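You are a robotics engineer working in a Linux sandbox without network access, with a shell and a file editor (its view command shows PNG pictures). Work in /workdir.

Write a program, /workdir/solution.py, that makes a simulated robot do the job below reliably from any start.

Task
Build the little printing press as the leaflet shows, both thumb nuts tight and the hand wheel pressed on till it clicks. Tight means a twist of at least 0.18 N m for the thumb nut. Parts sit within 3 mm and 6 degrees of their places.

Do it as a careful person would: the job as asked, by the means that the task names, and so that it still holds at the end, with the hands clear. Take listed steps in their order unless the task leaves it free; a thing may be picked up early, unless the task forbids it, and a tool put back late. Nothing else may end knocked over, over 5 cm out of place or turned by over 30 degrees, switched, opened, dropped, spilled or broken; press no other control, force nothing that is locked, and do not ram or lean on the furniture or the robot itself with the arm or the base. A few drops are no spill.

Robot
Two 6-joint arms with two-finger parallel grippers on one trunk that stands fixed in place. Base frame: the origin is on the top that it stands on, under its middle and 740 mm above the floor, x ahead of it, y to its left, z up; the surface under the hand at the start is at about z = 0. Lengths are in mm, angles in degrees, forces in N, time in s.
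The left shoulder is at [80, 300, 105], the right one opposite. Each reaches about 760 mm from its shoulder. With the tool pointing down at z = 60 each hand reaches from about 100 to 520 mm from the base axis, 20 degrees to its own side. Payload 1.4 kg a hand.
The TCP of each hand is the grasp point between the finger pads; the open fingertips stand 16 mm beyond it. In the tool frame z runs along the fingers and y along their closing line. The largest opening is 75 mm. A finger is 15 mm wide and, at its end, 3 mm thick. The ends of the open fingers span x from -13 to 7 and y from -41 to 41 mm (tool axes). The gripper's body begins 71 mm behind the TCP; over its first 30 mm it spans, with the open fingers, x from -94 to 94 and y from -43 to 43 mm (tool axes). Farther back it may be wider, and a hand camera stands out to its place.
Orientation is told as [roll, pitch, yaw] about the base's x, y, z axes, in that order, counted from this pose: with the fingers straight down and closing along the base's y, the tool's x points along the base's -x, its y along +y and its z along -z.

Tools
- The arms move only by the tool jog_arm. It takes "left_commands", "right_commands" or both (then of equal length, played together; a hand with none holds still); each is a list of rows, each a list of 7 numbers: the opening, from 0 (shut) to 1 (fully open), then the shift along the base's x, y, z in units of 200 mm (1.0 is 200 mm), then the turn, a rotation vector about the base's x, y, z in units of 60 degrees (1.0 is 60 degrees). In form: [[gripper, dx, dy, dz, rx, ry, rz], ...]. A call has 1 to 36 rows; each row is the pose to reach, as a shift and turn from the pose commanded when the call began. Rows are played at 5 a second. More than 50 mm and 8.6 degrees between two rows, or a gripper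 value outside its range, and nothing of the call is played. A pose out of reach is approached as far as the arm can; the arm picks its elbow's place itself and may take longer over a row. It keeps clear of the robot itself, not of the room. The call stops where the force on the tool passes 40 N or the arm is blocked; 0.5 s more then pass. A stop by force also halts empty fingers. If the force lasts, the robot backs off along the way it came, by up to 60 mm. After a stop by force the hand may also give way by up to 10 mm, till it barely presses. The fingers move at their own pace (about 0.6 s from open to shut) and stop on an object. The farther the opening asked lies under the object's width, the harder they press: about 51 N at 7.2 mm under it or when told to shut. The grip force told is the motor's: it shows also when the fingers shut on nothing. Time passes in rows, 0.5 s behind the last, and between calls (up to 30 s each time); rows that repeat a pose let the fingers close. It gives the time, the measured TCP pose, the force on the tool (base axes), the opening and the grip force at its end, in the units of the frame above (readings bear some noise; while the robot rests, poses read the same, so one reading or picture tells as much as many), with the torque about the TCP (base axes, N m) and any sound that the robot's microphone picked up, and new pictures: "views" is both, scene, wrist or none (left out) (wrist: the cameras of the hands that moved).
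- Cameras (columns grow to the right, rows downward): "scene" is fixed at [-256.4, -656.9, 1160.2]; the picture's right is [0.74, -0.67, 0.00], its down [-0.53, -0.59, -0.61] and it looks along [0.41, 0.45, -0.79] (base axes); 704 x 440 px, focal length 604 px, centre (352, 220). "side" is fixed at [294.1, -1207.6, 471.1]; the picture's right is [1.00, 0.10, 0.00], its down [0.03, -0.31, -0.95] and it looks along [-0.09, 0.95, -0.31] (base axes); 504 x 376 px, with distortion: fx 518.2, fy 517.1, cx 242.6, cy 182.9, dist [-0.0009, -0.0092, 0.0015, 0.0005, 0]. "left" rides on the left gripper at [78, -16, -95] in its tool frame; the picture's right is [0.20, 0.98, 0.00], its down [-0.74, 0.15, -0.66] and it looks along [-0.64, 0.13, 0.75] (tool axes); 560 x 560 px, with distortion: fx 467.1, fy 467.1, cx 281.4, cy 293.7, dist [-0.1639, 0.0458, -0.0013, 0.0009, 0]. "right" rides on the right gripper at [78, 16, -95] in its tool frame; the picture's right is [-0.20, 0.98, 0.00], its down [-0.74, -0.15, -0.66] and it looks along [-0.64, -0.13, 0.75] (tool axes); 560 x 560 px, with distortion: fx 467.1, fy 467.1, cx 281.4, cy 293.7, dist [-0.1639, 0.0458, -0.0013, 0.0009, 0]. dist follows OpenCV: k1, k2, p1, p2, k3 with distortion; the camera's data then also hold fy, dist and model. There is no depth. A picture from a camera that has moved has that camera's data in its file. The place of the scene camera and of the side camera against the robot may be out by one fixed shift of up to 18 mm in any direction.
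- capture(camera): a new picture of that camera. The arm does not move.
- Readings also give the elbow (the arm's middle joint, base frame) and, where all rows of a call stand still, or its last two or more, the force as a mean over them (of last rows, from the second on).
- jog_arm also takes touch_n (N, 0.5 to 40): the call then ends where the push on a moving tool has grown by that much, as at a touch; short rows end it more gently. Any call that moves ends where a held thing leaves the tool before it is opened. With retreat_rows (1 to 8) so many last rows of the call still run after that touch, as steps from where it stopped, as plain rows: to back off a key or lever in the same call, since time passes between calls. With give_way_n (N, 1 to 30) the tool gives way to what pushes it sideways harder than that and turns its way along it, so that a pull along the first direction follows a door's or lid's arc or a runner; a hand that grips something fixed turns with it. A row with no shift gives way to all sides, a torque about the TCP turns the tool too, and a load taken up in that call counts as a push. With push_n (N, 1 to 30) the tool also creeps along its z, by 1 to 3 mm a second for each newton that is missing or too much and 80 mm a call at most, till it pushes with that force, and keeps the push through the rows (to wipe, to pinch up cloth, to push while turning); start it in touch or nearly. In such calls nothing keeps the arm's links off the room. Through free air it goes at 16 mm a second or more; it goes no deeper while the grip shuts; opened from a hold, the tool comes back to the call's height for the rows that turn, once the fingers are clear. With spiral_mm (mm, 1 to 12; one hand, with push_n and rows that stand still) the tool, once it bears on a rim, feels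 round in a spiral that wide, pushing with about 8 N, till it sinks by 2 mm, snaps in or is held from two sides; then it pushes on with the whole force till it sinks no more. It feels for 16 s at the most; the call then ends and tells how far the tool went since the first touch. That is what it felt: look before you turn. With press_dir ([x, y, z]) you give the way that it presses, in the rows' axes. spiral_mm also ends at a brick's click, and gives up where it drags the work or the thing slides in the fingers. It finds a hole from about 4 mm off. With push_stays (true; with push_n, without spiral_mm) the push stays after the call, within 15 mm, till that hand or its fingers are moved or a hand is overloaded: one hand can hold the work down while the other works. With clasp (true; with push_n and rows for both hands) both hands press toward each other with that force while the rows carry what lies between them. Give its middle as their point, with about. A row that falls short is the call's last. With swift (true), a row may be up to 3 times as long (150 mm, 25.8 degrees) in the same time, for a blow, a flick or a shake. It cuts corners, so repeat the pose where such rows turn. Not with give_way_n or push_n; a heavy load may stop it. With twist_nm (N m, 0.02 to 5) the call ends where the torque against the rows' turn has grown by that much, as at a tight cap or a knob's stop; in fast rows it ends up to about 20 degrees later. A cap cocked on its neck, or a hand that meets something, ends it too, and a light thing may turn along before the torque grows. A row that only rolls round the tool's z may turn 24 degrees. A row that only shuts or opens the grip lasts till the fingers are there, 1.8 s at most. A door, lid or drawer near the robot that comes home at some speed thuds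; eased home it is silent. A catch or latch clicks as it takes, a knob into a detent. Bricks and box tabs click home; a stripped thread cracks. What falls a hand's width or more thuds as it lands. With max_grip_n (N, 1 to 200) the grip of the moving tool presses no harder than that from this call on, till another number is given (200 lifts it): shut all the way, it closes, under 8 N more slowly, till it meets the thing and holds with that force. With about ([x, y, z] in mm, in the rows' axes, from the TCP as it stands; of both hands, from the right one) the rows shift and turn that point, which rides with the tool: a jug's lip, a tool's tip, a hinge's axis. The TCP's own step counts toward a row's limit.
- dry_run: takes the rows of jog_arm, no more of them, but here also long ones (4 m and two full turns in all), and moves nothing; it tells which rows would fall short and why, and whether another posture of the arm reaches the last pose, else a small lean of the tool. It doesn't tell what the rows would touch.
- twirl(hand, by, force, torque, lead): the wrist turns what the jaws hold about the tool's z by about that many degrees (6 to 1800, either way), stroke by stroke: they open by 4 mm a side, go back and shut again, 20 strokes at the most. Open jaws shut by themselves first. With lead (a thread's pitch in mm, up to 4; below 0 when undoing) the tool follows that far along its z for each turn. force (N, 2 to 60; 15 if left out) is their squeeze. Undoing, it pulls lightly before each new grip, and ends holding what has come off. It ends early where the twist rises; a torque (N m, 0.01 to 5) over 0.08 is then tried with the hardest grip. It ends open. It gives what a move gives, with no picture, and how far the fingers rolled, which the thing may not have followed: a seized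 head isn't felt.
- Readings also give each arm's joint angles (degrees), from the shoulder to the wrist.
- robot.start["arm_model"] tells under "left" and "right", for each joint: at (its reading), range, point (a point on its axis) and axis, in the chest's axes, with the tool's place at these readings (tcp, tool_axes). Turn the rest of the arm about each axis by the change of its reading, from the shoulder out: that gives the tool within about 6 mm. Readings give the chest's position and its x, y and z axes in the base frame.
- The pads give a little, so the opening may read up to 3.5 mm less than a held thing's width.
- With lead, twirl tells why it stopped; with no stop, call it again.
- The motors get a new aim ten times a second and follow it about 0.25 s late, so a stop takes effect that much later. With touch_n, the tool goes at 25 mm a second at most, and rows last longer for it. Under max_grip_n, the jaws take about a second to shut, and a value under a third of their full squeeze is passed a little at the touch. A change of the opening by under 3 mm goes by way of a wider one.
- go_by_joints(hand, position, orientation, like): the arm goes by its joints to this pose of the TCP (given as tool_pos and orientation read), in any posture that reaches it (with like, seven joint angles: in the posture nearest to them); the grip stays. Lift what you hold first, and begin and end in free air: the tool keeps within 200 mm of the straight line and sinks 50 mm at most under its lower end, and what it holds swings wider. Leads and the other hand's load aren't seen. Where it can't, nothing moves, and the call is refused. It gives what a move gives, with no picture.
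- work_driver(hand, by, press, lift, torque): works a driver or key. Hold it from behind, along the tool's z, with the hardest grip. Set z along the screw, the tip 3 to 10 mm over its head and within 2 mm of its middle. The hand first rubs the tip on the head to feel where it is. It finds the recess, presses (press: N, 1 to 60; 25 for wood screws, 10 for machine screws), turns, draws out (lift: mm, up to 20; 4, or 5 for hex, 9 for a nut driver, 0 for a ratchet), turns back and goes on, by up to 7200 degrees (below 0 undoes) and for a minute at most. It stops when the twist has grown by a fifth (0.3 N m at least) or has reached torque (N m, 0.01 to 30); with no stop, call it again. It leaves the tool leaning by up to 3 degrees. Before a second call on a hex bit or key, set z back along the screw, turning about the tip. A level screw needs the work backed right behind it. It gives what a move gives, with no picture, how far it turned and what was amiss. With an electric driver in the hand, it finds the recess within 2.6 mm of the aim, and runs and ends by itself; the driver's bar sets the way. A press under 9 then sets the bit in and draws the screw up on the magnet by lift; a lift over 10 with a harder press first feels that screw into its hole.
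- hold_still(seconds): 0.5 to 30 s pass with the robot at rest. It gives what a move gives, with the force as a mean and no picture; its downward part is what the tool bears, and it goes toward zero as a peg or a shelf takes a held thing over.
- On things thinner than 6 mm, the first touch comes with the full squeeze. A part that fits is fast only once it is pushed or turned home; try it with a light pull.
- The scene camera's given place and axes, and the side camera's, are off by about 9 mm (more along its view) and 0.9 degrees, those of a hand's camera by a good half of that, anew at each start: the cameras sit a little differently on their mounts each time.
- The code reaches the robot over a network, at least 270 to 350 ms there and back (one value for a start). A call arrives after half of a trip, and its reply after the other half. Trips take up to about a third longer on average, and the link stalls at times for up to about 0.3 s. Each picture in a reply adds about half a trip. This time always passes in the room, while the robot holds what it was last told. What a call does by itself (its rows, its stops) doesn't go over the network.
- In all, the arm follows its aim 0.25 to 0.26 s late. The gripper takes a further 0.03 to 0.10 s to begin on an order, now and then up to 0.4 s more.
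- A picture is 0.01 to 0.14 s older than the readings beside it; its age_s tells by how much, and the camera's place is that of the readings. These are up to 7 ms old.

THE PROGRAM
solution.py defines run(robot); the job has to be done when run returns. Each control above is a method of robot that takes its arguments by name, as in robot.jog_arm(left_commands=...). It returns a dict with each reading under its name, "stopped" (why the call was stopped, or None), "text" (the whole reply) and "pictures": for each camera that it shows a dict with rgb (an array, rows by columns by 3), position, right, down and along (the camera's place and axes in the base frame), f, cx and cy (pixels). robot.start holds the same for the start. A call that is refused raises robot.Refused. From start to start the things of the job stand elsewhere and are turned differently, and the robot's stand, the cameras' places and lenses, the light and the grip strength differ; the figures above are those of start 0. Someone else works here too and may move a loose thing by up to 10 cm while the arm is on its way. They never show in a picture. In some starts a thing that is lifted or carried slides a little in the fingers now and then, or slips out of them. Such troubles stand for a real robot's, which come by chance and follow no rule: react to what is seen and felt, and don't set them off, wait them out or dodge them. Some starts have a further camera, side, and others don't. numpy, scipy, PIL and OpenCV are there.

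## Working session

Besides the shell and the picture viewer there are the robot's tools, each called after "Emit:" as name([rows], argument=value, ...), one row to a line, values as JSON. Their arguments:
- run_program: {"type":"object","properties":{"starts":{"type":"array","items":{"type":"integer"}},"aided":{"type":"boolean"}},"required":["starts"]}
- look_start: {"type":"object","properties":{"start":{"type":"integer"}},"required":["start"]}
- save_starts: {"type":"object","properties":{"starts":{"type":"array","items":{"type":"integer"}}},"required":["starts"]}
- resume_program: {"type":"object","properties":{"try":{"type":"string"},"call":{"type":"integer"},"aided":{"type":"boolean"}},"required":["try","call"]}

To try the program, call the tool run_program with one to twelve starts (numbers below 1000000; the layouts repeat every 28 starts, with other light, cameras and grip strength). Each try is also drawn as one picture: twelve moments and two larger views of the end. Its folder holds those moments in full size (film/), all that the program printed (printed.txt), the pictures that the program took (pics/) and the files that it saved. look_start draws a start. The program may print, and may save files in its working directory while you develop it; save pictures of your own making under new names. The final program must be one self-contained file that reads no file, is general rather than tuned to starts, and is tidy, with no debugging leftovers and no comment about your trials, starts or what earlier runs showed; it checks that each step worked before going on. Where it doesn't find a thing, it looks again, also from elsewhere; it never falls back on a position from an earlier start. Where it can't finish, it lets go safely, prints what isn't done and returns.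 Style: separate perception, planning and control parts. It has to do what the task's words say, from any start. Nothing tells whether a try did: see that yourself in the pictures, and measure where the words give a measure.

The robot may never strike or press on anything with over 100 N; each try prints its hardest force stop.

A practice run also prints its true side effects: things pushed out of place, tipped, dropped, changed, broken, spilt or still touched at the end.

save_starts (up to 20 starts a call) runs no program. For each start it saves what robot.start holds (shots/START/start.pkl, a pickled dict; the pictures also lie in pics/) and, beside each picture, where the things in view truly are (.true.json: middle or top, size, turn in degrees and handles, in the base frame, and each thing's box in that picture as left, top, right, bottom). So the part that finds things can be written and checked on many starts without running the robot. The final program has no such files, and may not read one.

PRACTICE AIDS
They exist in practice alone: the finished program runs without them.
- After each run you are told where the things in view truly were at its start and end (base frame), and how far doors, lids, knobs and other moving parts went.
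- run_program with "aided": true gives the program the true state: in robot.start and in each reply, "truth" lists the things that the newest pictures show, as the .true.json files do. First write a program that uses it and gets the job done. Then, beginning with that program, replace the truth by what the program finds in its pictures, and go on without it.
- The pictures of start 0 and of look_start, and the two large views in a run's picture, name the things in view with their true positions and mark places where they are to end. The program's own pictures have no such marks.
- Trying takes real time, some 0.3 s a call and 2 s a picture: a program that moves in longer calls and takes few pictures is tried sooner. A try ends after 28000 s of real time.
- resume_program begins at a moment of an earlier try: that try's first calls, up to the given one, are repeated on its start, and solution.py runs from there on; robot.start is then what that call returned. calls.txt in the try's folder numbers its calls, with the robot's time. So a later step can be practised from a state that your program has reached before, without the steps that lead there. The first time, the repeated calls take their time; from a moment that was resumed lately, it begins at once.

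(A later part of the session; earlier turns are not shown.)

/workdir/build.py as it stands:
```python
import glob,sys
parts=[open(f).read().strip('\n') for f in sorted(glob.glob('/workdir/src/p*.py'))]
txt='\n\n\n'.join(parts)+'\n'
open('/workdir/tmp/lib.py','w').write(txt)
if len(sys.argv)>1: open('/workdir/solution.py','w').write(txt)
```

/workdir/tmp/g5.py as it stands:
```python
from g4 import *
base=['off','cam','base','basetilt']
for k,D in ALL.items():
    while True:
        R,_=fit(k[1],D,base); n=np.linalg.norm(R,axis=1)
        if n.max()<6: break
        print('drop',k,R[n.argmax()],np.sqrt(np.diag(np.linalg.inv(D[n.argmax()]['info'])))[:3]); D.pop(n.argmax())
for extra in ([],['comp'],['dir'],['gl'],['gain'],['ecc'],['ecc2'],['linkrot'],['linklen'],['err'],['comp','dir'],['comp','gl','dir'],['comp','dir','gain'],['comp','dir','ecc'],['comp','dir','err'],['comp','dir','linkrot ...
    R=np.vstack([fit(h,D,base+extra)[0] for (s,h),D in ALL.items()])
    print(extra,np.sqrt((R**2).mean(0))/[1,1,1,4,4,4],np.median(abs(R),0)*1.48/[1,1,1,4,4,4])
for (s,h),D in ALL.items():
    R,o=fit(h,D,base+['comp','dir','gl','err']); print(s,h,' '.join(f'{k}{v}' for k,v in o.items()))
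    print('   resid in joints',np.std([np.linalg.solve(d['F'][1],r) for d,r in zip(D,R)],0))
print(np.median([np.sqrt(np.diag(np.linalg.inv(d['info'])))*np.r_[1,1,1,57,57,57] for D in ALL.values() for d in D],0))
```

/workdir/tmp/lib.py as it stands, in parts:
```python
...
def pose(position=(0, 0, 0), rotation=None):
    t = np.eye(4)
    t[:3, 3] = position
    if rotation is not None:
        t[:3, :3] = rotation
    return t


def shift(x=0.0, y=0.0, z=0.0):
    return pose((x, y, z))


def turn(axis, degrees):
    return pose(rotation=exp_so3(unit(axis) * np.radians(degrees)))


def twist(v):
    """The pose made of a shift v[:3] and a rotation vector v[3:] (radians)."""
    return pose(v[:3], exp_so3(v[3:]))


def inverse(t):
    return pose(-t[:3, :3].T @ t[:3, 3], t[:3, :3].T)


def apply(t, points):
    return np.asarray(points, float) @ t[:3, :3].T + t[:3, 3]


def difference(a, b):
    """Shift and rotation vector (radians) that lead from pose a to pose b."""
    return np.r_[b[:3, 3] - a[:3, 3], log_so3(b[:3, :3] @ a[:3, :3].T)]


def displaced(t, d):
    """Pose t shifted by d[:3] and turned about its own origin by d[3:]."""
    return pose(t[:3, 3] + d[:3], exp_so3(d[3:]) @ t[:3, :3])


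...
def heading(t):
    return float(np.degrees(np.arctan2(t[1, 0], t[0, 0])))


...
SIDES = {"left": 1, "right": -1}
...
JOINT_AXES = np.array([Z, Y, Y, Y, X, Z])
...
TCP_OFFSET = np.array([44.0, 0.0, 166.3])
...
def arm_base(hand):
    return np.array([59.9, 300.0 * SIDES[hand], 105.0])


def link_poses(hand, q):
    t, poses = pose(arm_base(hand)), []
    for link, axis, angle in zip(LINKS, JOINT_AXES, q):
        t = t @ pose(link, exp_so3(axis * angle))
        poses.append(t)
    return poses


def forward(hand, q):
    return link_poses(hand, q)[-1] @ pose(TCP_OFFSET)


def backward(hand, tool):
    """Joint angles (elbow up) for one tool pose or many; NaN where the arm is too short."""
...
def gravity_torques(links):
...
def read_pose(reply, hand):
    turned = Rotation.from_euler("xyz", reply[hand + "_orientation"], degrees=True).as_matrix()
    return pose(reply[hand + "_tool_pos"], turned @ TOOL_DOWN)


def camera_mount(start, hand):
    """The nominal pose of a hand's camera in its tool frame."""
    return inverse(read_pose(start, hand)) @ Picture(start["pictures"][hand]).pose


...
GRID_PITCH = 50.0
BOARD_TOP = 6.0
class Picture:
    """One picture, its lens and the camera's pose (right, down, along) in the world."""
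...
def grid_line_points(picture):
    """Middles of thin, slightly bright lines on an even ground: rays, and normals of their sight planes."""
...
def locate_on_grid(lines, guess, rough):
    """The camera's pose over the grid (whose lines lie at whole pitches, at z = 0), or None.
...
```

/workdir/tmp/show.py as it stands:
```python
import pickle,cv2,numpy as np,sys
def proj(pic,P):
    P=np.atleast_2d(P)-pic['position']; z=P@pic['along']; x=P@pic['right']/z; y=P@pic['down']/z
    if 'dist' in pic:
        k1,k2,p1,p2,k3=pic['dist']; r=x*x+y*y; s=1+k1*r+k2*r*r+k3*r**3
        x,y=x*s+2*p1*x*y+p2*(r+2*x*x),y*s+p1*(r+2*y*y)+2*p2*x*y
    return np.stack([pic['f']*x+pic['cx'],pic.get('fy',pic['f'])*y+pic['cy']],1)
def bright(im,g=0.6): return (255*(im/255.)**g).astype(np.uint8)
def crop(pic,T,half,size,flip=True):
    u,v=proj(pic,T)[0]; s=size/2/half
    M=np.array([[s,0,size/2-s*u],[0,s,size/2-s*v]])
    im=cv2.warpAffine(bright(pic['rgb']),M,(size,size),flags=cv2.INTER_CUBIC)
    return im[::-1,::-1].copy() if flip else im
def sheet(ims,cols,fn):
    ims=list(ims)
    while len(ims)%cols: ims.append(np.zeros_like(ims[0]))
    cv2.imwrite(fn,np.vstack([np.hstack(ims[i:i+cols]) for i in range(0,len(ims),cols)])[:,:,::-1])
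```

View /workdir/start0/pics/000_scene.png

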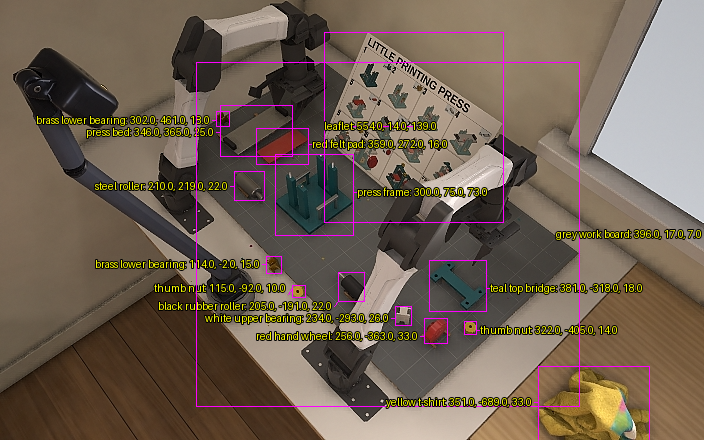

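```bash
cd /workdir; cat tmp/g4.py; cat tmp/g3.py | head -60; time python3 tmp/g5.py
```

```text
import sys,pickle,time; sys.path.insert(0,'/workdir/tmp')
from lib import *
np.set_printoptions(precision=2,suppress=True,linewidth=220)
ALL=pickle.load(open('tmp/cal.pkl','rb'))
def adj(C,T):  # 6x6: local twist at link C -> displacement of T (world shift, rot)
    R=C[:3,:3]; J=np.zeros((6,6)); J[:3,:3]=R; J[3:,3:]=R*4; J[:3,3:]=np.cross(R.T,T[:3,3]-C[:3,3]).T*np.pi/180; return J
def feats(h,d):
    q=d['q']; C=link_poses(h,q); T=d['nom']; ta=gravity_torques(C)
    A=[adj(c,T) for c in C]; Jq=np.stack([a[:,3:]@ax for a,ax in zip(A,JOINT_AXES)],1)
    F={'off':(Jq,3),'cam':(adj(T,T),np.r_[[5]*3,[.6]*3]),'base':(adj(pose(arm_base(h)),T),np.r_[10,10,2,.01,.01,.01]),
       'basetilt':(adj(pose(arm_base(h)),T)[:,3:5],1),
       'comp':(Jq*ta,np.array([0,.2,.2,1,2,0])+1e-6),'dir':(Jq*d['sg'],.3),'gl':(Jq*np.tanh(ta/.05),.5),'gain':(Jq*(q-[0,.2,1.5,1.2,0,0]),1),
       'ecc':(np.hstack([Jq*np.sin(q),Jq*np.cos(q)]),1),'ecc2':(np.hstack([Jq*np.sin(2*q),Jq*np.cos(2*q)]),.5),'linkrot':(np.hstack([a[:,3:] for a in A]),.5),'linklen':(np.hstack([a[:,:3] for a in A]),1.5),'err':(Jq*np.degrees(d['err']),1)}
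    return F,Jq
def fit(h,D,use):
    A=[];b=[]
    for d in D:
        F,Jq=d.setdefault('F',None) or feats(h,d); d['F']=(F,Jq)
        A.append(np.hstack([F[k][0]*F[k][1] for k in use])); e=difference(d['nom'],d['T']); b.append(np.r_[e[:3],np.degrees(e[3:])*4])
    A=np.array(A); b=np.array(b); n=A.shape[2]; R=[]
    H=np.einsum('nij,nik->njk',A,A)/.25; g=np.einsum('nij,ni->nj',A,b)/.25
    for i in range(len(D)):
        x=np.linalg.solve(H.sum(0)-H[i]+np.eye(n),g.sum(0)-g[i]); R.append(b[i]-A[i]@x)
    x=np.linalg.solve(H.sum(0)+np.eye(n),g.sum(0)); out={};i=0
    for k in use:
        m=F[k][0].shape[1]; out[k]=x[i:i+m]*F[k][1]; i+=m
    return np.array(R),out
if __name__=='__main__':
  base=['off','cam','base']
  for extra in ([],['basetilt'],['comp'],['dir'],['gl'],['gain'],['ecc'],['ecc2'],['linkrot'],['linklen'],['err'],['comp','gl'],['comp','gl','dir'],['comp','gl','gain'],['comp','gl','ecc'],['comp','gl','basetilt'],['comp','gl','dir','gain','basetilt'],['comp','gl','dir','ecc','linkrot','linklen']):
    R=np.vstack([fit(h,D,base+extra)[0] for (s,h),D in ALL.items()])
    print(extra,np.sqrt((R**2).mean(0))/[1,1,1,4,4,4],np.median(abs(R),0)*1.48/[1,1,1,4,4,4])
  for (s,h),D in ALL.items():
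    o=fit(h,D,base+['comp','gl','dir','gain','basetilt'])[1]; print(s,h,' '.join(f'{k}{v}' for k,v in o.items()))
import sys,pickle,time; sys.path.insert(0,'/workdir/tmp')
from lib import *
np.set_printoptions(precision=2,suppress=True,linewidth=200)
ALL={}
for s in (0,10,20,34):
    L=pickle.load(open(f'runs/011_start{s}/log.pkl','rb')); st=L[0][1]
    b=[t for t in st['truth'] if t['name']=='grey work board'][0]
    B=shift(*b['centre'][:2],6)@turn(Z,b['yaw']+90)@shift(20,0,0)
    for h in SIDES:
        Hs=[(np.degrees(Q[h]),np.degrees(backward(h,read_pose(r,h)))) for t,r,Q in L if t=='hyst']
        E=np.array([m-c for c,m in Hs])
        if s==0 and h=='left': print(E.T)
        print(s,h,'up',E[6:9].mean(0),'down',E[19:25].mean(0),'up',E[-4:].mean(0))
        E=np.array([np.degrees(backward(h,read_pose(r,h))-Q[h]) for t,r,Q in L if t=='cal']); print('    big moves mean',E.mean(0),'sd',E.std(0))
        M=camera_mount(st,h); D=[]; prev=None
        for t,r,Q in L:
            q=backward(h,read_pose(r,h))
            if t=='cal':
                p=Picture(r['pictures'][h]); ln=grid_line_points(p); o=locate_on_grid(ln,inverse(B)@p.pose,True)
                if o: D.append(dict(nom=p.pose,T=B@o[0],info=o[1],q=backward(h,p.pose@inverse(M)),sg=np.sign(q-prev),M=M,lines=ln,age=r['pictures'][h]['age_s'],err=q-Q[h]))
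            prev=q
        ALL[s,h]=D; print('    located',len(D))
pickle.dump(ALL,open('tmp/cal.pkl','wb'))
drop (10, 'right') [  2.32 -39.88   1.84   2.18   1.34   1.25] [0.35 0.5  0.29]
drop (10, 'right') [ -0.9  -43.21  -2.95   0.09  -2.73   3.76] [0.52 0.45 0.51]
drop (10, 'right') [ -7.44 -35.98  -8.95 -11.77  -6.48   2.14] [0.67 0.43 0.38]
drop (20, 'left') [ 0.87  3.45  3.53 -3.74  1.69 -0.33] [0.55 1.37 0.79]
drop (20, 'right') [-8.46 -0.23 -7.7  -3.21 -5.16  4.35] [0.38 0.3  0.34]
drop (20, 'right') [-3.07  6.42 -6.12 -6.94 -2.58 -0.1 ] [0.47 0.33 0.35]
drop (20, 'right') [-6.36  6.71 -4.46 -5.2  -3.73  3.08] [0.37 0.3  0.27]
drop (20, 'right') [-1.86  6.45 -1.12 -3.61 -1.07  0.  ] [0.71 1.23 0.6 ]
drop (34, 'left') [ 59.34  26.75  12.34 -18.66  48.2   -8.69] [1.46 1.58 1.04]
drop (34, 'right') [ -9.39 -40.06  -6.19  -7.69  -6.44   3.51] [0.71 0.76 0.48]
[] [0.5  0.8  0.62 0.17 0.1  0.15] [0.39 0.69 0.6  0.18 0.09 0.19]
['comp'] [0.5  0.79 0.51 0.12 0.1  0.16] [0.41 0.65 0.47 0.1  0.09 0.21]
['dir'] [0.45 0.66 0.54 0.14 0.11 0.08] [0.36 0.49 0.5  0.13 0.1  0.07]
['gl'] [0.53 0.81 0.6  0.13 0.1  0.15] [0.44 0.75 0.57 0.11 0.08 0.18]
['gain'] [0.49 0.77 0.48 0.11 0.1  0.13] [0.41 0.63 0.45 0.08 0.08 0.14]
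['ecc'] [0.48 0.76 0.49 0.11 0.1  0.14] [0.41 0.7  0.48 0.08 0.09 0.14]
['ecc2'] [0.5  0.76 0.5  0.11 0.1  0.14] [0.42 0.66 0.48 0.08 0.09 0.13]
['linkrot'] [0.55 0.8  0.61 0.17 0.1  0.16] [0.42 0.73 0.59 0.16 0.08 0.18]
['linklen'] [0.48 0.77 0.56 0.17 0.1  0.15] [0.45 0.67 0.49 0.18 0.08 0.19]
['err'] [0.52 0.79 0.57 0.15 0.11 0.12] [0.38 0.73 0.51 0.14 0.09 0.12]
['comp', 'dir'] [0.44 0.64 0.46 0.1  0.1  0.08] [0.35 0.42 0.42 0.07 0.08 0.07]
['comp', 'gl', 'dir'] [0.43 0.63 0.47 0.1  0.09 0.08] [0.35 0.4  0.44 0.07 0.07 0.07]
['comp', 'dir', 'gain'] [0.44 0.64 0.47 0.1  0.09 0.08] [0.36 0.43 0.45 0.07 0.07 0.07]
['comp', 'dir', 'ecc'] [0.43 0.64 0.47 0.1  0.1  0.09] [0.35 0.47 0.46 0.08 0.09 0.07]
['comp', 'dir', 'err'] [0.46 0.65 0.48 0.11 0.1  0.08] [0.36 0.49 0.43 0.08 0.08 0.07]
['comp', 'dir', 'linkrot'] [0.47 0.65 0.46 0.1  0.1  0.09] [0.37 0.43 0.42 0.07 0.08 0.08]
['comp', 'dir', 'linklen'] [0.44 0.63 0.46 0.1  0.1  0.08] [0.36 0.43 0.44 0.08 0.08 0.07]
0 left off[ 0.16  0.32  0.3  -1.56  1.26  2.4 ] cam[-0.84 -5.24 -0.79 -0.33  0.01  0.18] base[ 0.19  2.47 -0.6   0.   -0.    0.  ] basetilt[ 0.19 -1.01] comp[0.   0.02 0.03 0.18 0.34 0.  ] dir[-0.13  0.   -0.01  0.   -0.04 -0.07] gl[ 0.    0.01  0.01 -0.04  0.1   0.04] err[-0.08  0.09  0.11  0.04 -0.03 -0.14]
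   resid in joints [0.12 0.1  0.18 0.14 0.11 0.14]
0 right off[-0.51 -0.13  0.78  2.94 -0.81  0.91] cam[ 1.39  0.62  5.35 -0.13 -0.13 -0.11] base[19.31  1.04 -0.62  0.   -0.   -0.  ] basetilt[ 0.1  -0.86] comp[ 0.    0.04 -0.    0.37  0.64  0.  ] dir[-0.17  0.01  0.02 -0.03 -0.09 -0.04] gl[0.   0.34 0.02 0.09 0.07 0.09] err[-0.06 -0.02 -0.18 -0.23 -0.08  0.03]
   resid in joints [0.2  0.2  0.19 0.14 0.18 0.16]
10 left off[ 0.74  0.02  0.24  2.38  1.04 -0.86] cam[-0.19 -1.82  6.53  0.09 -0.06 -0.1 ] base[15.99 -0.69 -1.9  -0.   -0.    0.  ] basetilt[-0.1  -0.58] comp[0.   0.03 0.06 0.12 0.66 0.  ] dir[-0.2   0.01  0.01 -0.01 -0.02 -0.04] gl[ 0.    0.    0.01 -0.06  0.03  0.03] err[-0.25  0.13  0.08 -0.03  0.08 -0.09]
   resid in joints [0.15 0.11 0.2  0.17 0.12 0.15]
10 right off[ 0.09  0.33  0.1  -1.78 -1.05  1.06] cam[ 2.24 -2.17 -9.54 -0.02  0.21  0.13] base[-0.26 -4.5   0.35 -0.   -0.    0.  ] basetilt[-0.15 -0.9 ] comp[ 0.    0.04  0.04  0.27  0.4  -0.  ] dir[-0.14 -0.03 -0.03 -0.02 -0.03 -0.03] gl[ 0.    0.01  0.   -0.05  0.08  0.03] err[ 0.07 -0.15 -0.04 -0.06  0.07 -0.07]
   resid in joints [0.17 0.19 0.3  0.24 0.13 0.17]
20 left off[ 0.08  0.29  0.33 -4.21  0.58 -2.24] cam[ 2.1  -0.21  0.82  0.45  0.18 -0.05] base[-11.38   1.83   1.26   0.    -0.     0.  ] basetilt[ 0.09 -0.98] comp[ 0.    0.03  0.04  0.19  0.35 -0.  ] dir[-0.11 -0.04 -0.02  0.01  0.01 -0.03] gl[ 0.    0.01  0.01 -0.05  0.09  0.06] err[-0.05 -0.15 -0.06  0.01  0.14 -0.08]
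   resid in joints [0.14 0.18 0.21 0.12 0.11 0.09]
20 right off[ 0.14  0.61  0.31  1.72 -0.39  0.75] cam[ -3.16  -3.41 -13.17   0.02   0.08   0.2 ] base[15.38 -2.02 -1.71  0.   -0.    0.  ] basetilt[ 0.13 -1.12] comp[ 0.    0.03  0.06  0.18  0.05 -0.  ] dir[-0.18 -0.06 -0.01  0.01 -0.09 -0.04] gl[ 0.    0.01  0.01  0.35  0.08 -0.01] err[-0.1  -0.06 -0.01  0.01 -0.1  -0.1 ]
   resid in joints [0.17 0.09 0.12 0.09 0.15 0.14]
34 left off[-0.06  0.01  0.12 -2.3   0.93 -2.99] cam[ -0.87   1.63 -11.15   0.44  -0.    -0.11] base[-1.4   5.   -0.11  0.   -0.   -0.  ] basetilt[ 0.16 -0.96] comp[0.   0.06 0.05 0.12 0.35 0.  ] dir[-0.02 -0.05 -0.03 -0.05 -0.04 -0.02] gl[ 0.    0.    0.   -0.02  0.07  0.08] err[ 0.27 -0.26 -0.16 -0.1   0.06  0.04]
   resid in joints [0.21 0.09 0.14 0.11 0.12 0.18]
34 right off[-0.25  0.88 -0.2  -1.71  0.45  0.8 ] cam[-3.57 -1.65  2.86 -0.08 -0.48 -0.23] base[-4.65  1.93  0.39 -0.   -0.   -0.  ] basetilt[-0.   -1.49] comp[ 0.    0.02  0.09  0.2   0.55 -0.  ] dir[-0.15 -0.01 -0.02 -0.02 -0.05 -0.05] gl[ 0.    0.02 -0.01 -0.05  0.02  0.08] err[-0.29  0.05  0.06 -0.01 -0.13 -0.19]
   resid in joints [0.14 0.12 0.15 0.11 0.1  0.11]
[0.46 0.43 0.4  0.08 0.08 0.03]
real	0m3.308s
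user	0m3.176s
sys	0m0.192s
```

```bash
cd /workdir; cat > tmp/v1.py <<'E'
import sys,pickle; sys.path.insert(0,'/workdir/tmp')
from show import *
ims=[]
for s,h in ((0,'left'),(20,'right')):
    L=pickle.load(open(f'runs/011_start{s}/log.pkl','rb'))
    F=[r for t,r,Q in L if t=='fing']
    for r in (F[0],F[2],F[3]):
        ims.append(bright(r['pictures'][h]['rgb'])); print(r[h+'_opening'])
sheet(ims,3,'tmp/a.png')
E
python3 tmp/v1.py
```

```text
75.0
23.1
0.0
74.8
23.1
0.0
```

View /workdir/tmp/a.png

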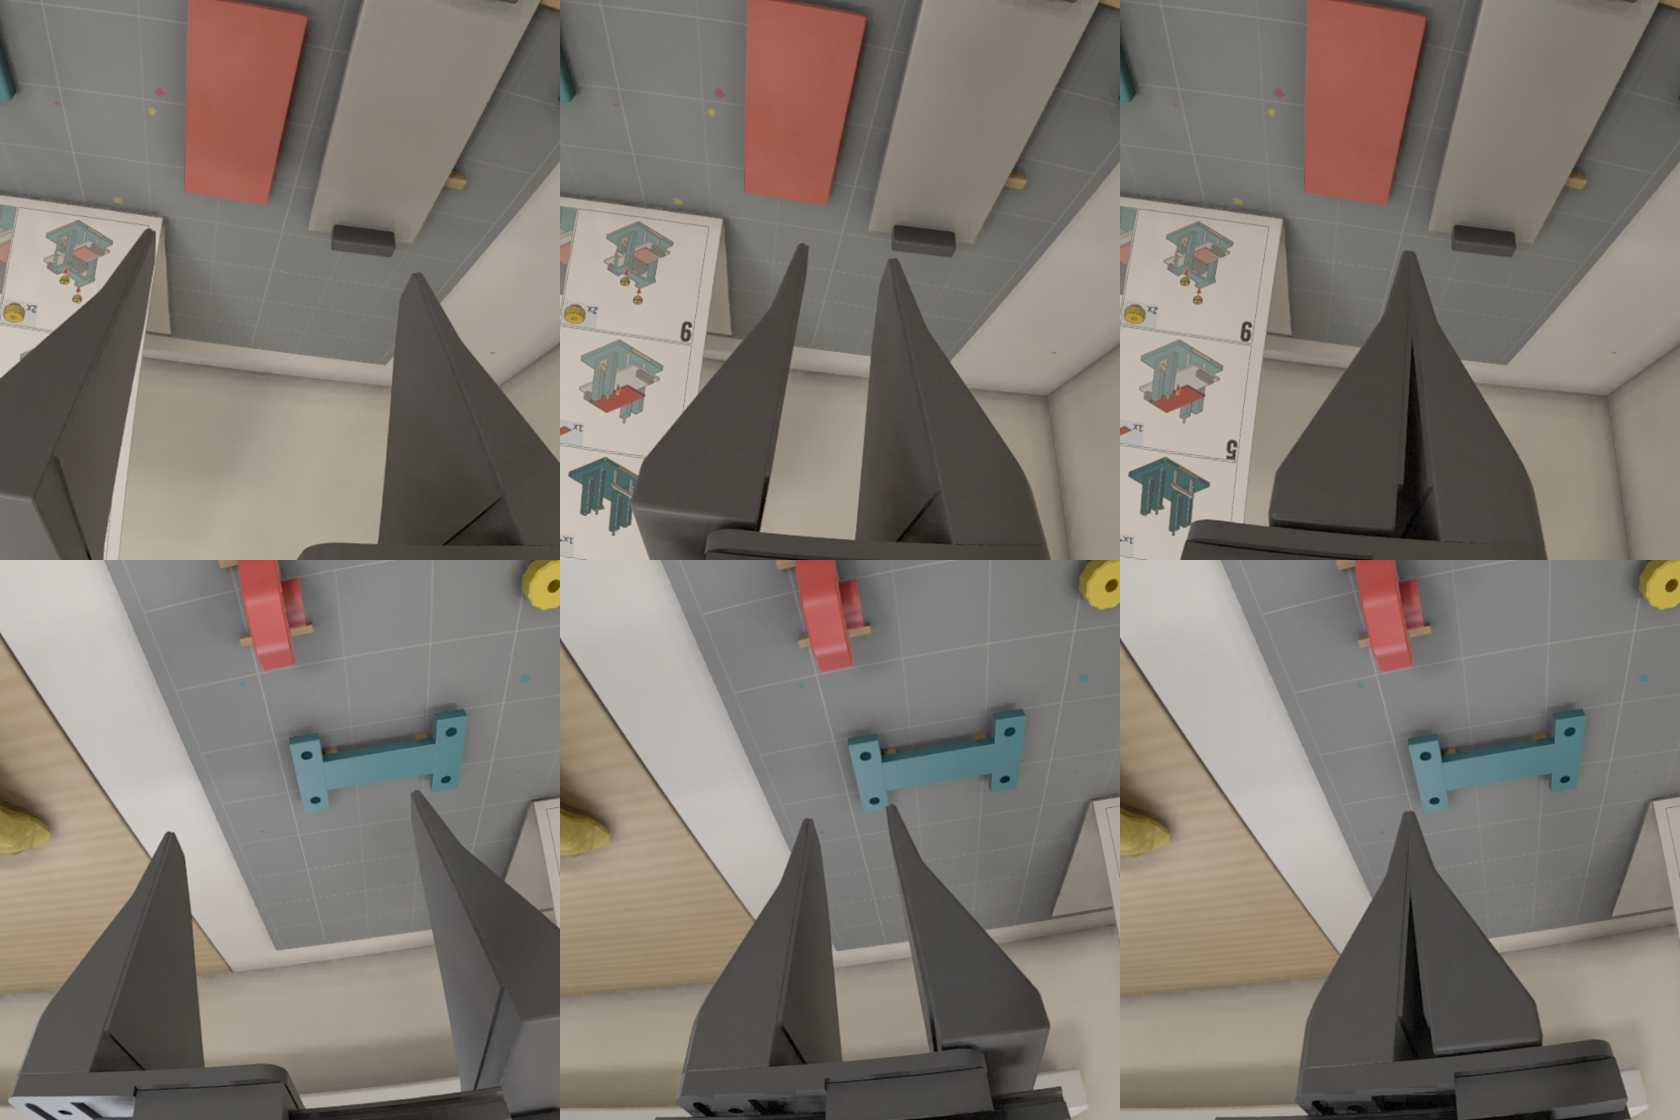

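```bash
cd /workdir; cat > src/p30_calibration.py <<'E'
# =============================================================================
# PERCEPTION: what an arm's readings mean in the world
# =============================================================================
# The world frame lies along the board's grid, near the base frame, with z = 0 on the table.

RADIANS = np.r_[1, 1, 1, [np.pi / 180] * 3]
JOINT_PLAY = np.radians(0.15)


def carried(frame, target):
    """How shifts and turns (degrees) along the axes of a frame displace a target pose."""
    r = frame[:3, :3]
    lever = np.cross(r.T, target[:3, 3] - frame[:3, 3]).T
    return np.block([[r, lever], [np.zeros((3, 3)), r]]) * RADIANS


@dataclass
class Sighting:
    """A camera pose measured on the grid, with the joint readings that belong to it."""
    q: np.ndarray
    play: np.ndarray
    pose: np.ndarray
    noise: np.ndarray


class Calibration:
    """The base pose, joint zeros, sag, play and camera mount of one arm."""

    BASE, ZERO, SAG, PLAY, MOUNT = (slice(k, k + 6) for k in range(0, 30, 6))
    MEAN = np.r_[0, 0, 0, 0, -0.8, 0, np.zeros(6), 0, 0.03, 0.04, 0.2, 0.4, 0, -0.14, [-0.03] * 5, np.zeros(6)]
    SPREAD = np.r_[40, 40, 2.5, 0.3, 0.5, 4, 0.01, 0.7, 0.7, 3.5, 2, 3, 0.001, 0.03, 0.03, 0.1, 0.2, 0.001,
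                   0.05, [0.03] * 5, 3.5, 3.5, 9, 0.4, 0.4, 0.4]
    SCATTER = np.diag((np.r_[[0.35] * 3, [0.07] * 3] * RADIANS) ** 2)

    def __init__(self, hand, nominal_mount):
        self.hand, self.nominal_mount = hand, nominal_mount
        self.finger_sighting = None
        self.forget()

    def forget(self):
        self.values, self.covariance, self.sightings = self.MEAN.copy(), np.diag(self.SPREAD ** 2), []

    @property
    def base(self):
        foot = pose(arm_base(self.hand))
        return foot @ twist(self.values[self.BASE] * RADIANS) @ inverse(foot)

    @property
    def mount(self):
        return self.nominal_mount @ twist(self.values[self.MOUNT] * RADIANS)

    def joint_errors(self, q, play):
        torques = gravity_torques(link_poses(self.hand, q))
        return np.radians(self.values[self.ZERO] + self.values[self.SAG] * torques + self.values[self.PLAY] * play)

    def tool(self, q, play=0.0):
        """The true tool pose at the joint readings q."""
        return self.base @ forward(self.hand, q + self.joint_errors(q, play))

    def joints(self, tool):
        """The joint readings at which the tool has this true pose (or these, roughly)."""
        q = backward(self.hand, inverse(self.base) @ tool)
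        if q.ndim > 1 or np.isnan(q).any():
            return q - np.radians(self.values[self.ZERO])
        return q - self.joint_errors(q - np.radians(self.values[self.ZERO]), 0.0)

    def camera(self, q, play):
        """The camera's pose and its slopes by the calibration's values."""
        base = self.base
        links = [base @ link for link in link_poses(self.hand, q + self.joint_errors(q, play))]
        camera = links[-1] @ pose(TCP_OFFSET) @ self.mount
        joints = np.stack([carried(link, camera)[:, 3:] @ axis for link, axis in zip(links, JOINT_AXES)], 1)
        foot = carried(pose(apply(base, arm_base(self.hand))), camera)
        return camera, np.hstack([foot, joints, joints * gravity_torques(links), joints * play,
                                  carried(camera, camera)])

    def refit(self, rounds=1):
        for _ in range(rounds):
            normal, pull = np.diag(self.SPREAD ** -2.0), (self.MEAN - self.values) / self.SPREAD ** 2
            for s in self.sightings:
                camera, slopes = self.camera(s.q, s.play)
                miss, weight = difference(camera, s.pose), np.linalg.inv(s.noise + self.SCATTER)
                if len(self.sightings) > 6:
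                    weight = weight / (1 + miss @ weight @ miss / 40)
                normal += slopes.T @ weight @ slopes
                pull += slopes.T @ weight @ miss
            if self.finger_sighting is not None:
                mount, weight = self.finger_sighting
                slopes = carried(self.mount, self.mount)
                normal[self.MOUNT, self.MOUNT] += slopes.T @ weight @ slopes
                pull[self.MOUNT] += slopes.T @ weight @ difference(self.mount, mount)
            self.covariance = np.linalg.inv(normal)
            self.values = self.values + self.covariance @ pull

    def sight(self, picture, q, play):
        """Measures the camera's pose on the grid, up to whole squares; None if too little of it shows."""
        camera, slopes = self.camera(q, play)
        doubt = np.sqrt(np.diag(slopes @ self.covariance @ slopes.T))
        found = locate_on_grid(grid_line_points(picture), shift(z=-BOARD_TOP) @ camera, doubt[:3].max() > 3)
        if found is None:
            return None
        return Sighting(q, play, shift(z=BOARD_TOP) @ found[0], np.linalg.inv(found[1] + 1e-6 * np.eye(6)))

    def learn(self, sighting):
        """Takes the sighting in if, moved by whole squares, it agrees with what is known."""
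        camera, slopes = self.camera(sighting.q, sighting.play)
        weight = np.linalg.inv(slopes @ self.covariance @ slopes.T + sighting.noise + self.SCATTER)
        nearest = np.round((camera - sighting.pose)[:2, 3] / GRID_PITCH)
        options = [shift(*(nearest + step) * GRID_PITCH) @ sighting.pose
                   for step in itertools.product((-1, 0, 1), repeat=2)]
        surprise = [difference(camera, t) @ weight @ difference(camera, t) for t in options]
        if min(surprise) > 60:
            return False
        sighting.pose = options[int(np.argmin(surprise))]
        self.sightings = self.sightings[:16] + self.sightings[16:][-40:] + [sighting]
        self.refit(3 if len(self.sightings) < 6 else 1)
        return True

    def learn_afresh(self, sightings):
        """Starts from the one sighting that most of the others agree with."""
        def start_from(first):
            self.forget()
            return sum(self.learn(s) for s in sorted(sightings, key=lambda s: np.abs(s.q - first.q).sum()))

        counts = []
        for first in sightings:
            counts.append(start_from(first))
            if counts[-1] >= 0.8 * len(sightings):
                return
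        if counts:
            start_from(sightings[int(np.argmax(counts))])

    def move_world(self, squares):
        for s in self.sightings:
            s.pose = shift(*squares * GRID_PITCH) @ s.pose
        self.values[:2] += squares * GRID_PITCH
        self.refit(2)

    def best_pose(self, q, play, sighting):
        """The camera's pose from the readings and the grid together."""
        camera = self.camera(q, play)[0]
        if not any(sighting is s for s in self.sightings):
            return camera
        gain = self.SCATTER @ np.linalg.inv(self.SCATTER + sighting.noise)
        return displaced(camera, gain @ difference(camera, sighting.pose))


def tie_together(left, right, start):
    """Shifts the right arm's world by whole squares so that both arms agree on it."""
    read = [read_pose(start, c.hand) for c in (left, right)]
    true = [c.tool(backward(c.hand, t))[:3, 3] for c, t in zip((left, right), read)]
    yaw = (left.values[5] + right.values[5]) / 2
    expected = true[0] + apply(turn(Z, yaw), read[1][:3, 3] - read[0][:3, 3])
    right.move_world(np.round((expected - true[1])[:2] / GRID_PITCH))
E
python3 build.py; cat > tmp/c1.py <<'E'
import sys,pickle,time; sys.path.insert(0,'/workdir/tmp')
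from lib import *
np.set_printoptions(precision=2,suppress=True,linewidth=200)
def calibrate(L,first=8,verbose=False):
    """L: list of (tag,reply,...). returns cals, {index:{hand:Picture}}"""
    st=L[0][1]; cals={}; pics={}
    for h in SIDES:
        c=cals[h]=Calibration(h,camera_mount(st,h)); prev=None; play=np.zeros(6); items=[]
        for i,e in enumerate(L):
            r=e[1]
            if h+'_tool_pos' in r:
                q=backward(h,read_pose(r,h))
                if prev is not None: play=np.clip(play+(q-prev)/JOINT_PLAY,-1,1)
                prev=q
            if h in r.get('pictures',{}):
                p=Picture(r['pictures'][h]); p.q=backward(h,p.pose@inverse(c.nominal_mount)); p.play=play.copy(); p.opening=r.get(h+'_opening'); p.hand=h; p.tag=e[0]; items.append((i,p))
        for i,p in items[:first]: p.s=c.sight(p,p.q,p.play)
        c.learn_afresh([p.s for i,p in items[:first] if p.s])
        for i,p in items:
            if not any(getattr(p,'s',None) is s for s in c.sightings):
                p.s=c.sight(p,p.q,p.play)
                if p.s:
                    ok=c.learn(p.s)
                    if not ok and verbose: print('  rej',h,i,difference(c.camera(p.q,p.play)[0],p.s.pose)/RADIANS)
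        c.items=items
        if verbose: print(h,len(items),'sighted',sum(p.s is not None for i,p in items),'kept',len(c.sightings))
    if all(len(c.sightings)>2 for c in cals.values()): tie_together(cals['left'],cals['right'],st)
    for h,c in cals.items():
        c.refit(2)
        for i,p in c.items: p.pose=c.best_pose(p.q,p.play,p.s); pics.setdefault(i,{})[h]=p
    return cals,pics
def truth_to_world(cal,st):
    b=[t for t in st['truth'] if t['name']=='grey work board'][0]
    B=shift(*b['centre'][:2],0)@turn(Z,b['yaw']+90)@shift(20,0,0)
    t=read_pose(st,cal.hand); d=cal.tool(backward(cal.hand,t))[:3,3]-apply(inverse(B),t[:3,3])
    k=np.round(d[:2]/50)*50
    return shift(*k)@inverse(B), d-np.r_[k,0]
if __name__=='__main__':
  for s in (0,10,20,34):
    L=pickle.load(open(f'runs/011_start{s}/log.pkl','rb')); t0=time.time()
    cals,pics=calibrate(L,verbose=True)
    for h,c in cals.items():
        W,d=truth_to_world(c,L[0][1]); print(s,h,'W',W[:2,3],round(heading(W),1),'tcp err',d,'base',c.values[:6],'zero',c.values[6:12],'mount',c.values[24:])
    print(time.time()-t0)
E
python3 tmp/c1.py
```

```text
left 29 sighted 29 kept 29
right 29 sighted 29 kept 29
0 left W [ 34.36 -23.91] 1.0 tcp err [ 4.96  1.63 -0.99] base [ 29.31 -20.7   -1.22   0.18  -0.96   1.19] zero [ 0.    0.31  0.14 -1.46  1.27  2.48] mount [-1.19 -5.07 -1.   -0.34  0.04  0.15]
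0 right W [ 34.36 -23.91] 1.0 tcp err [4.69 1.14 0.6 ] base [ 59.13 -21.67  -3.88   0.06  -0.8    0.51] zero [ 0.    0.31 -0.18  3.58 -0.85  0.92] mount [ 1.26  1.    4.91 -0.19 -0.11 -0.12]
10.268165349960327
left 29 sighted 29 kept 29
right 29 sighted 29 kept 29
10 left W [-6.91  5.81] -3.0 tcp err [ 4.75 -0.11 -0.3 ] base [24.97  0.44 -2.86 -0.15 -0.57 -2.2 ] zero [-0.    0.05  0.2   2.45  1.03 -0.78] mount [-0.08 -1.76  6.41  0.06 -0.07 -0.07]
10 right W [-6.91  5.81] -3.0 tcp err [ 6.35 -0.28 -0.43] base [-22.48  -1.11  -1.03  -0.14  -0.97  -2.95] zero [-0.    0.31 -0.19 -1.44 -1.06  1.05] mount [ 2.25 -2.29 -9.11 -0.03  0.21  0.11]
9.390530109405518
left 29 sighted 29 kept 29
right 29 sighted 29 kept 29
20 left W [6.51 9.6 ] 1.0 tcp err [ 4.54 -1.13 -1.81] base [-10.04  12.12   0.16   0.09  -0.94   1.05] zero [ 0.    0.27  0.17 -4.16  0.46 -2.32] mount [ 2.32  0.03  0.49  0.44  0.13 -0.03]
20 right W [6.51 9.6 ] 1.0 tcp err [4.62 0.54 0.59] base [27.59  9.19 -3.23  0.15 -1.27  1.08] zero [ 0.    0.6   0.04  2.47 -0.48  0.68] mount [ -3.24  -3.88 -12.23   0.07   0.06   0.18]
10.184542655944824
  rej left 15 [58.95 27.4  12.67 -4.79 11.68 -2.63]
left 29 sighted 29 kept 28
right 29 sighted 29 kept 29
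34 left W [-12.  17.] 0.0 tcp err [ 7.54 -0.75 -0.89] base [-13.4   21.74  -0.7    0.12  -0.93  -0.14] zero [-0.    0.19  0.03 -2.37  0.77 -3.1 ] mount [ -0.49   1.79 -11.64   0.42  -0.04  -0.09]
34 right W [-12.  17.] 0.0 tcp err [ 1.76  0.13 -0.28] base [-16.34  19.62  -0.12   0.13  -1.6   -0.27] zero [-0.    0.85  0.13 -1.79  0.51  0.78] mount [-3.49 -1.32  2.72 -0.05 -0.45 -0.25]
7.785815238952637
```

```bash
cd /workdir; cat > tmp/c2.py <<'E'
from c1 import *
for run in ('006_start1','007_start13','011_start0','011_start10','011_start20','011_start34'):
    L=pickle.load(open(f'runs/{run}/log.pkl','rb'))
    if L[0][0]!='start': print('first tag',L[0][0])
    cals,pics=calibrate(L,first=12,verbose=True)
    Ws={h:truth_to_world(c,L[0][1]) for h,c in cals.items()}
    print(run,{h:(w[0][:2,3],w[1]) for h,w in Ws.items()})
    for i in pics:
        for p in pics[i].values(): p.s=None; p.log=None; p.blocked=None
    for c in cals.values(): c.items=None
    pickle.dump((cals,pics,Ws,L[0][1]['truth'],L[-1][1].get('truth')),open(f'tmp/P_{run}.pkl','wb'))
E
python3 tmp/c2.py
```

```text
first tag goTraceback (most recent call last):
  File "/workdir/tmp/c2.py", line 5, in <module>
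    cals,pics=calibrate(L,first=12,verbose=True)
              ~~~~~~~~~^^^^^^^^^^^^^^^^^^^^^^^^^
  File "/workdir/tmp/c1.py", line 8, in calibrate
    c=cals[h]=Calibration(h,camera_mount(st,h)); prev=None; play=np.zeros(6); items=[]
                            ~~~~~~~~~~~~^^^^^^
  File "/workdir/tmp/lib.py", line 186, in camera_mount
    return inverse(read_pose(start, hand)) @ Picture(start["pictures"][hand]).pose
                                                     ~~~~~~~~~~~~~~~~~^^^^^^
KeyError: 'left'
```

```bash
cd /workdir; sed -i "s|    if L\[0\]\[0\]!='start': print('first tag',L\[0\]\[0\])|    if L[0][0]!='start':\n        st=pickle.load(open('shots/%s/start.pkl'%run.split('start')[1],'rb')); st['truth']=L[0][1].get('truth') or [r for t,r in L if r.get('truth')][0]['truth']; L=[('start',st)]+L|" tmp/c2.py; python3 - <<'E'
import pickle
T=pickle.load(open('/workdir/tmp/T.pkl','rb')); print(type(T)); print(T[1] if not isinstance(T,list) else T[1])
E
```

```text
<class 'dict'>
[{'name': 'press frame', 'centre': [211.0, 137.0, 73.0], 'size': [140.0, 130.0, 134.0], 'yaw': 179.0, 'tilt': 0, 'foot_top_z': [6.0, 140.0], 'box': [274, 188, 352, 269]}, {'name': 'brass lower bearing', 'centre': [334.0, 54.0, 18.0], 'size': [19.0, 28.0, 23.0], 'yaw': 138.0, 'tilt': 0, 'foot_top_z': [6.0, 29.0], 'box': [371, 229, 381, 246]}, {'name': 'white upper bearing', 'centre': [224.0, -132.0, 26.0], 'size': [19.0, 28.0, 40.0], 'yaw': -158.0, 'tilt': 0, 'foot_top_z': [6.0, 46.0], 'box': [372, 303, 389, 326]}, {'name': 'brass lower bearing', 'centre': [483.0, 34.0, 18.0], 'size': [19.0, 28.0, 23.0], 'yaw': -68.0, 'tilt': 0, 'foot_top_z': [6.0, 29.0], 'box': [426, 209, 440, 226]}, {'name': 'white upper bearing', 'centre': [550.0, -228.0, 26.0], 'size': [19.0, 28.0, 40.0], 'yaw': 146.0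, 'tilt': 0, 'foot_top_z': [6.0, 46.0]}, {'name': 'steel roller', 'centre': [266.0, 316.0, 22.0], 'size': [32.0, 32.0, 116.0], 'yaw': -179.0, 'tilt': 90, 'foot_top_z': [4.0, 40.0], 'box': [285, 164, 310, 194]}, {'name': 'black rubber roller', 'centre': [277.0, -94.0, 22.0], 'size': [32.0, 32.0, 136.0], 'yaw': -179.0, 'tilt': 90, 'foot_top_z': [4.0, 40.0], 'box': [372, 270, 404, 307]}, {'name': 'press bed', 'centre': [355.0, 529.0, 23.0], 'size': [78.0, 190.0, 22.0], 'yaw': -143.0, 'tilt': 7, 'foot_top_z': [1.0, 45.0], 'box': [259, 110, 326, 137]}, {'name': 'red felt pad', 'centre': [413.0, 374.0, 16.0], 'size': [56.0, 130.0, 4.0], 'yaw': -89.0, 'tilt': 0, 'foot_top_z': [14.0, 18.0], 'box': [309, 132, 350, 162]}, {'name': 'teal top bridge', 'centre': [458.0, -215.0, 18.0], 'size': [111.0, 64.0, 8.0], 'yaw': -89.0, 'tilt': 0, 'foot_top_z': [14.0, 22.0], 'box': [483, 271, 522, 323]}, {'name': 'thumb nut', 'centre': [401.0, 157.0, 14.0], 'size': [26.0, 24.0, 16.0], 'yaw': -176.0, 'tilt': 0, 'foot_top_z': [6.0, 22.0], 'box': [371, 194, 382, 204]}, {'name': 'thumb nut', 'centre': [500.0, -13.0, 14.0], 'size': [26.0, 24.0, 16.0], 'yaw': 94.0, 'tilt': 0, 'foot_top_z': [6.0, 22.0]}, {'name': 'red hand wheel', 'centre': [335.0, -264.0, 33.0], 'size': [55.0, 52.0, 25.0], 'yaw': 1.0, 'tilt': 90, 'foot_top_z': [2.0, 64.0], 'box': [451, 326, 477, 350]}, {'name': 'grey work board', 'centre': [459.0, 121.0, 7.0], 'size': [920.0, 540.0, 14.0], 'yaw': -89.0, 'tilt': 0, 'foot_top_z': [0.0, 14.0], 'box': [247, 80, 626, 410]}, {'name': 'yellow t-shirt', 'centre': [351.0, -539.0, 33.0], 'corners': [[272.0, -585.0, 8.0], [439.0, -604.0, 13.0], [435.0, -469.0, 4.0], [288.0, -460.0, 16.0]], 'top_z': 113.0, 'box': [508, 399, 609, 440]}, {'name': 'leaflet', 'centre': [618.0, 125.0, 139.0], 'size':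 [420.0, 193.0, 265.0], 'yaw': -89.0, 'tilt': 0, 'foot_top_z': [6.0, 271.0], 'box': [377, 41, 555, 228]}]
```

```bash
cd /workdir; sed -i "s|st\['truth'\]=.*; L=|st['truth']=pickle.load(open('tmp/T.pkl','rb'))[int(run.split('start')[1])%28]; L=|" tmp/c2.py; python3 tmp/c2.py
```

```text
left 20 sighted 20 kept 20
right 8 sighted 7 kept 7
006_start1 {'left': (array([ 18.96, -12.97]), array([ 5.76,  2.72, -1.26])), 'right': (array([ 18.96, -12.97]), array([ 0.52, -0.4 ,  1.39]))}
left 19 sighted 18 kept 18
right 24 sighted 24 kept 24
007_start13 {'left': (array([-26.02, -19.07]), array([ 4.85, -0.75, -0.67])), 'right': (array([-26.02, -19.07]), array([ 6.85,  1.16, -1.23]))}
left 29 sighted 29 kept 29
right 29 sighted 29 kept 29
011_start0 {'left': (array([ 34.36, -23.91]), array([ 4.96,  1.63, -0.99])), 'right': (array([ 34.36, -23.91]), array([4.69, 1.14, 0.6 ]))}
left 29 sighted 29 kept 29
right 29 sighted 29 kept 29
011_start10 {'left': (array([-6.91,  5.81]), array([ 4.75, -0.11, -0.3 ])), 'right': (array([-6.91,  5.81]), array([ 6.35, -0.28, -0.43]))}
left 29 sighted 29 kept 29
right 29 sighted 29 kept 29
011_start20 {'left': (array([6.51, 9.6 ]), array([ 4.54, -1.13, -1.81])), 'right': (array([6.51, 9.6 ]), array([4.63, 0.55, 0.52]))}
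  rej left 15 [58.95 27.41 12.67 -4.79 11.68 -2.63]
left 29 sighted 29 kept 28
right 29 sighted 29 kept 29
011_start34 {'left': (array([-12.,  17.]), array([ 7.54, -0.75, -0.89])), 'right': (array([-12.,  17.]), array([ 1.75,  0.1 , -0.19]))}
```

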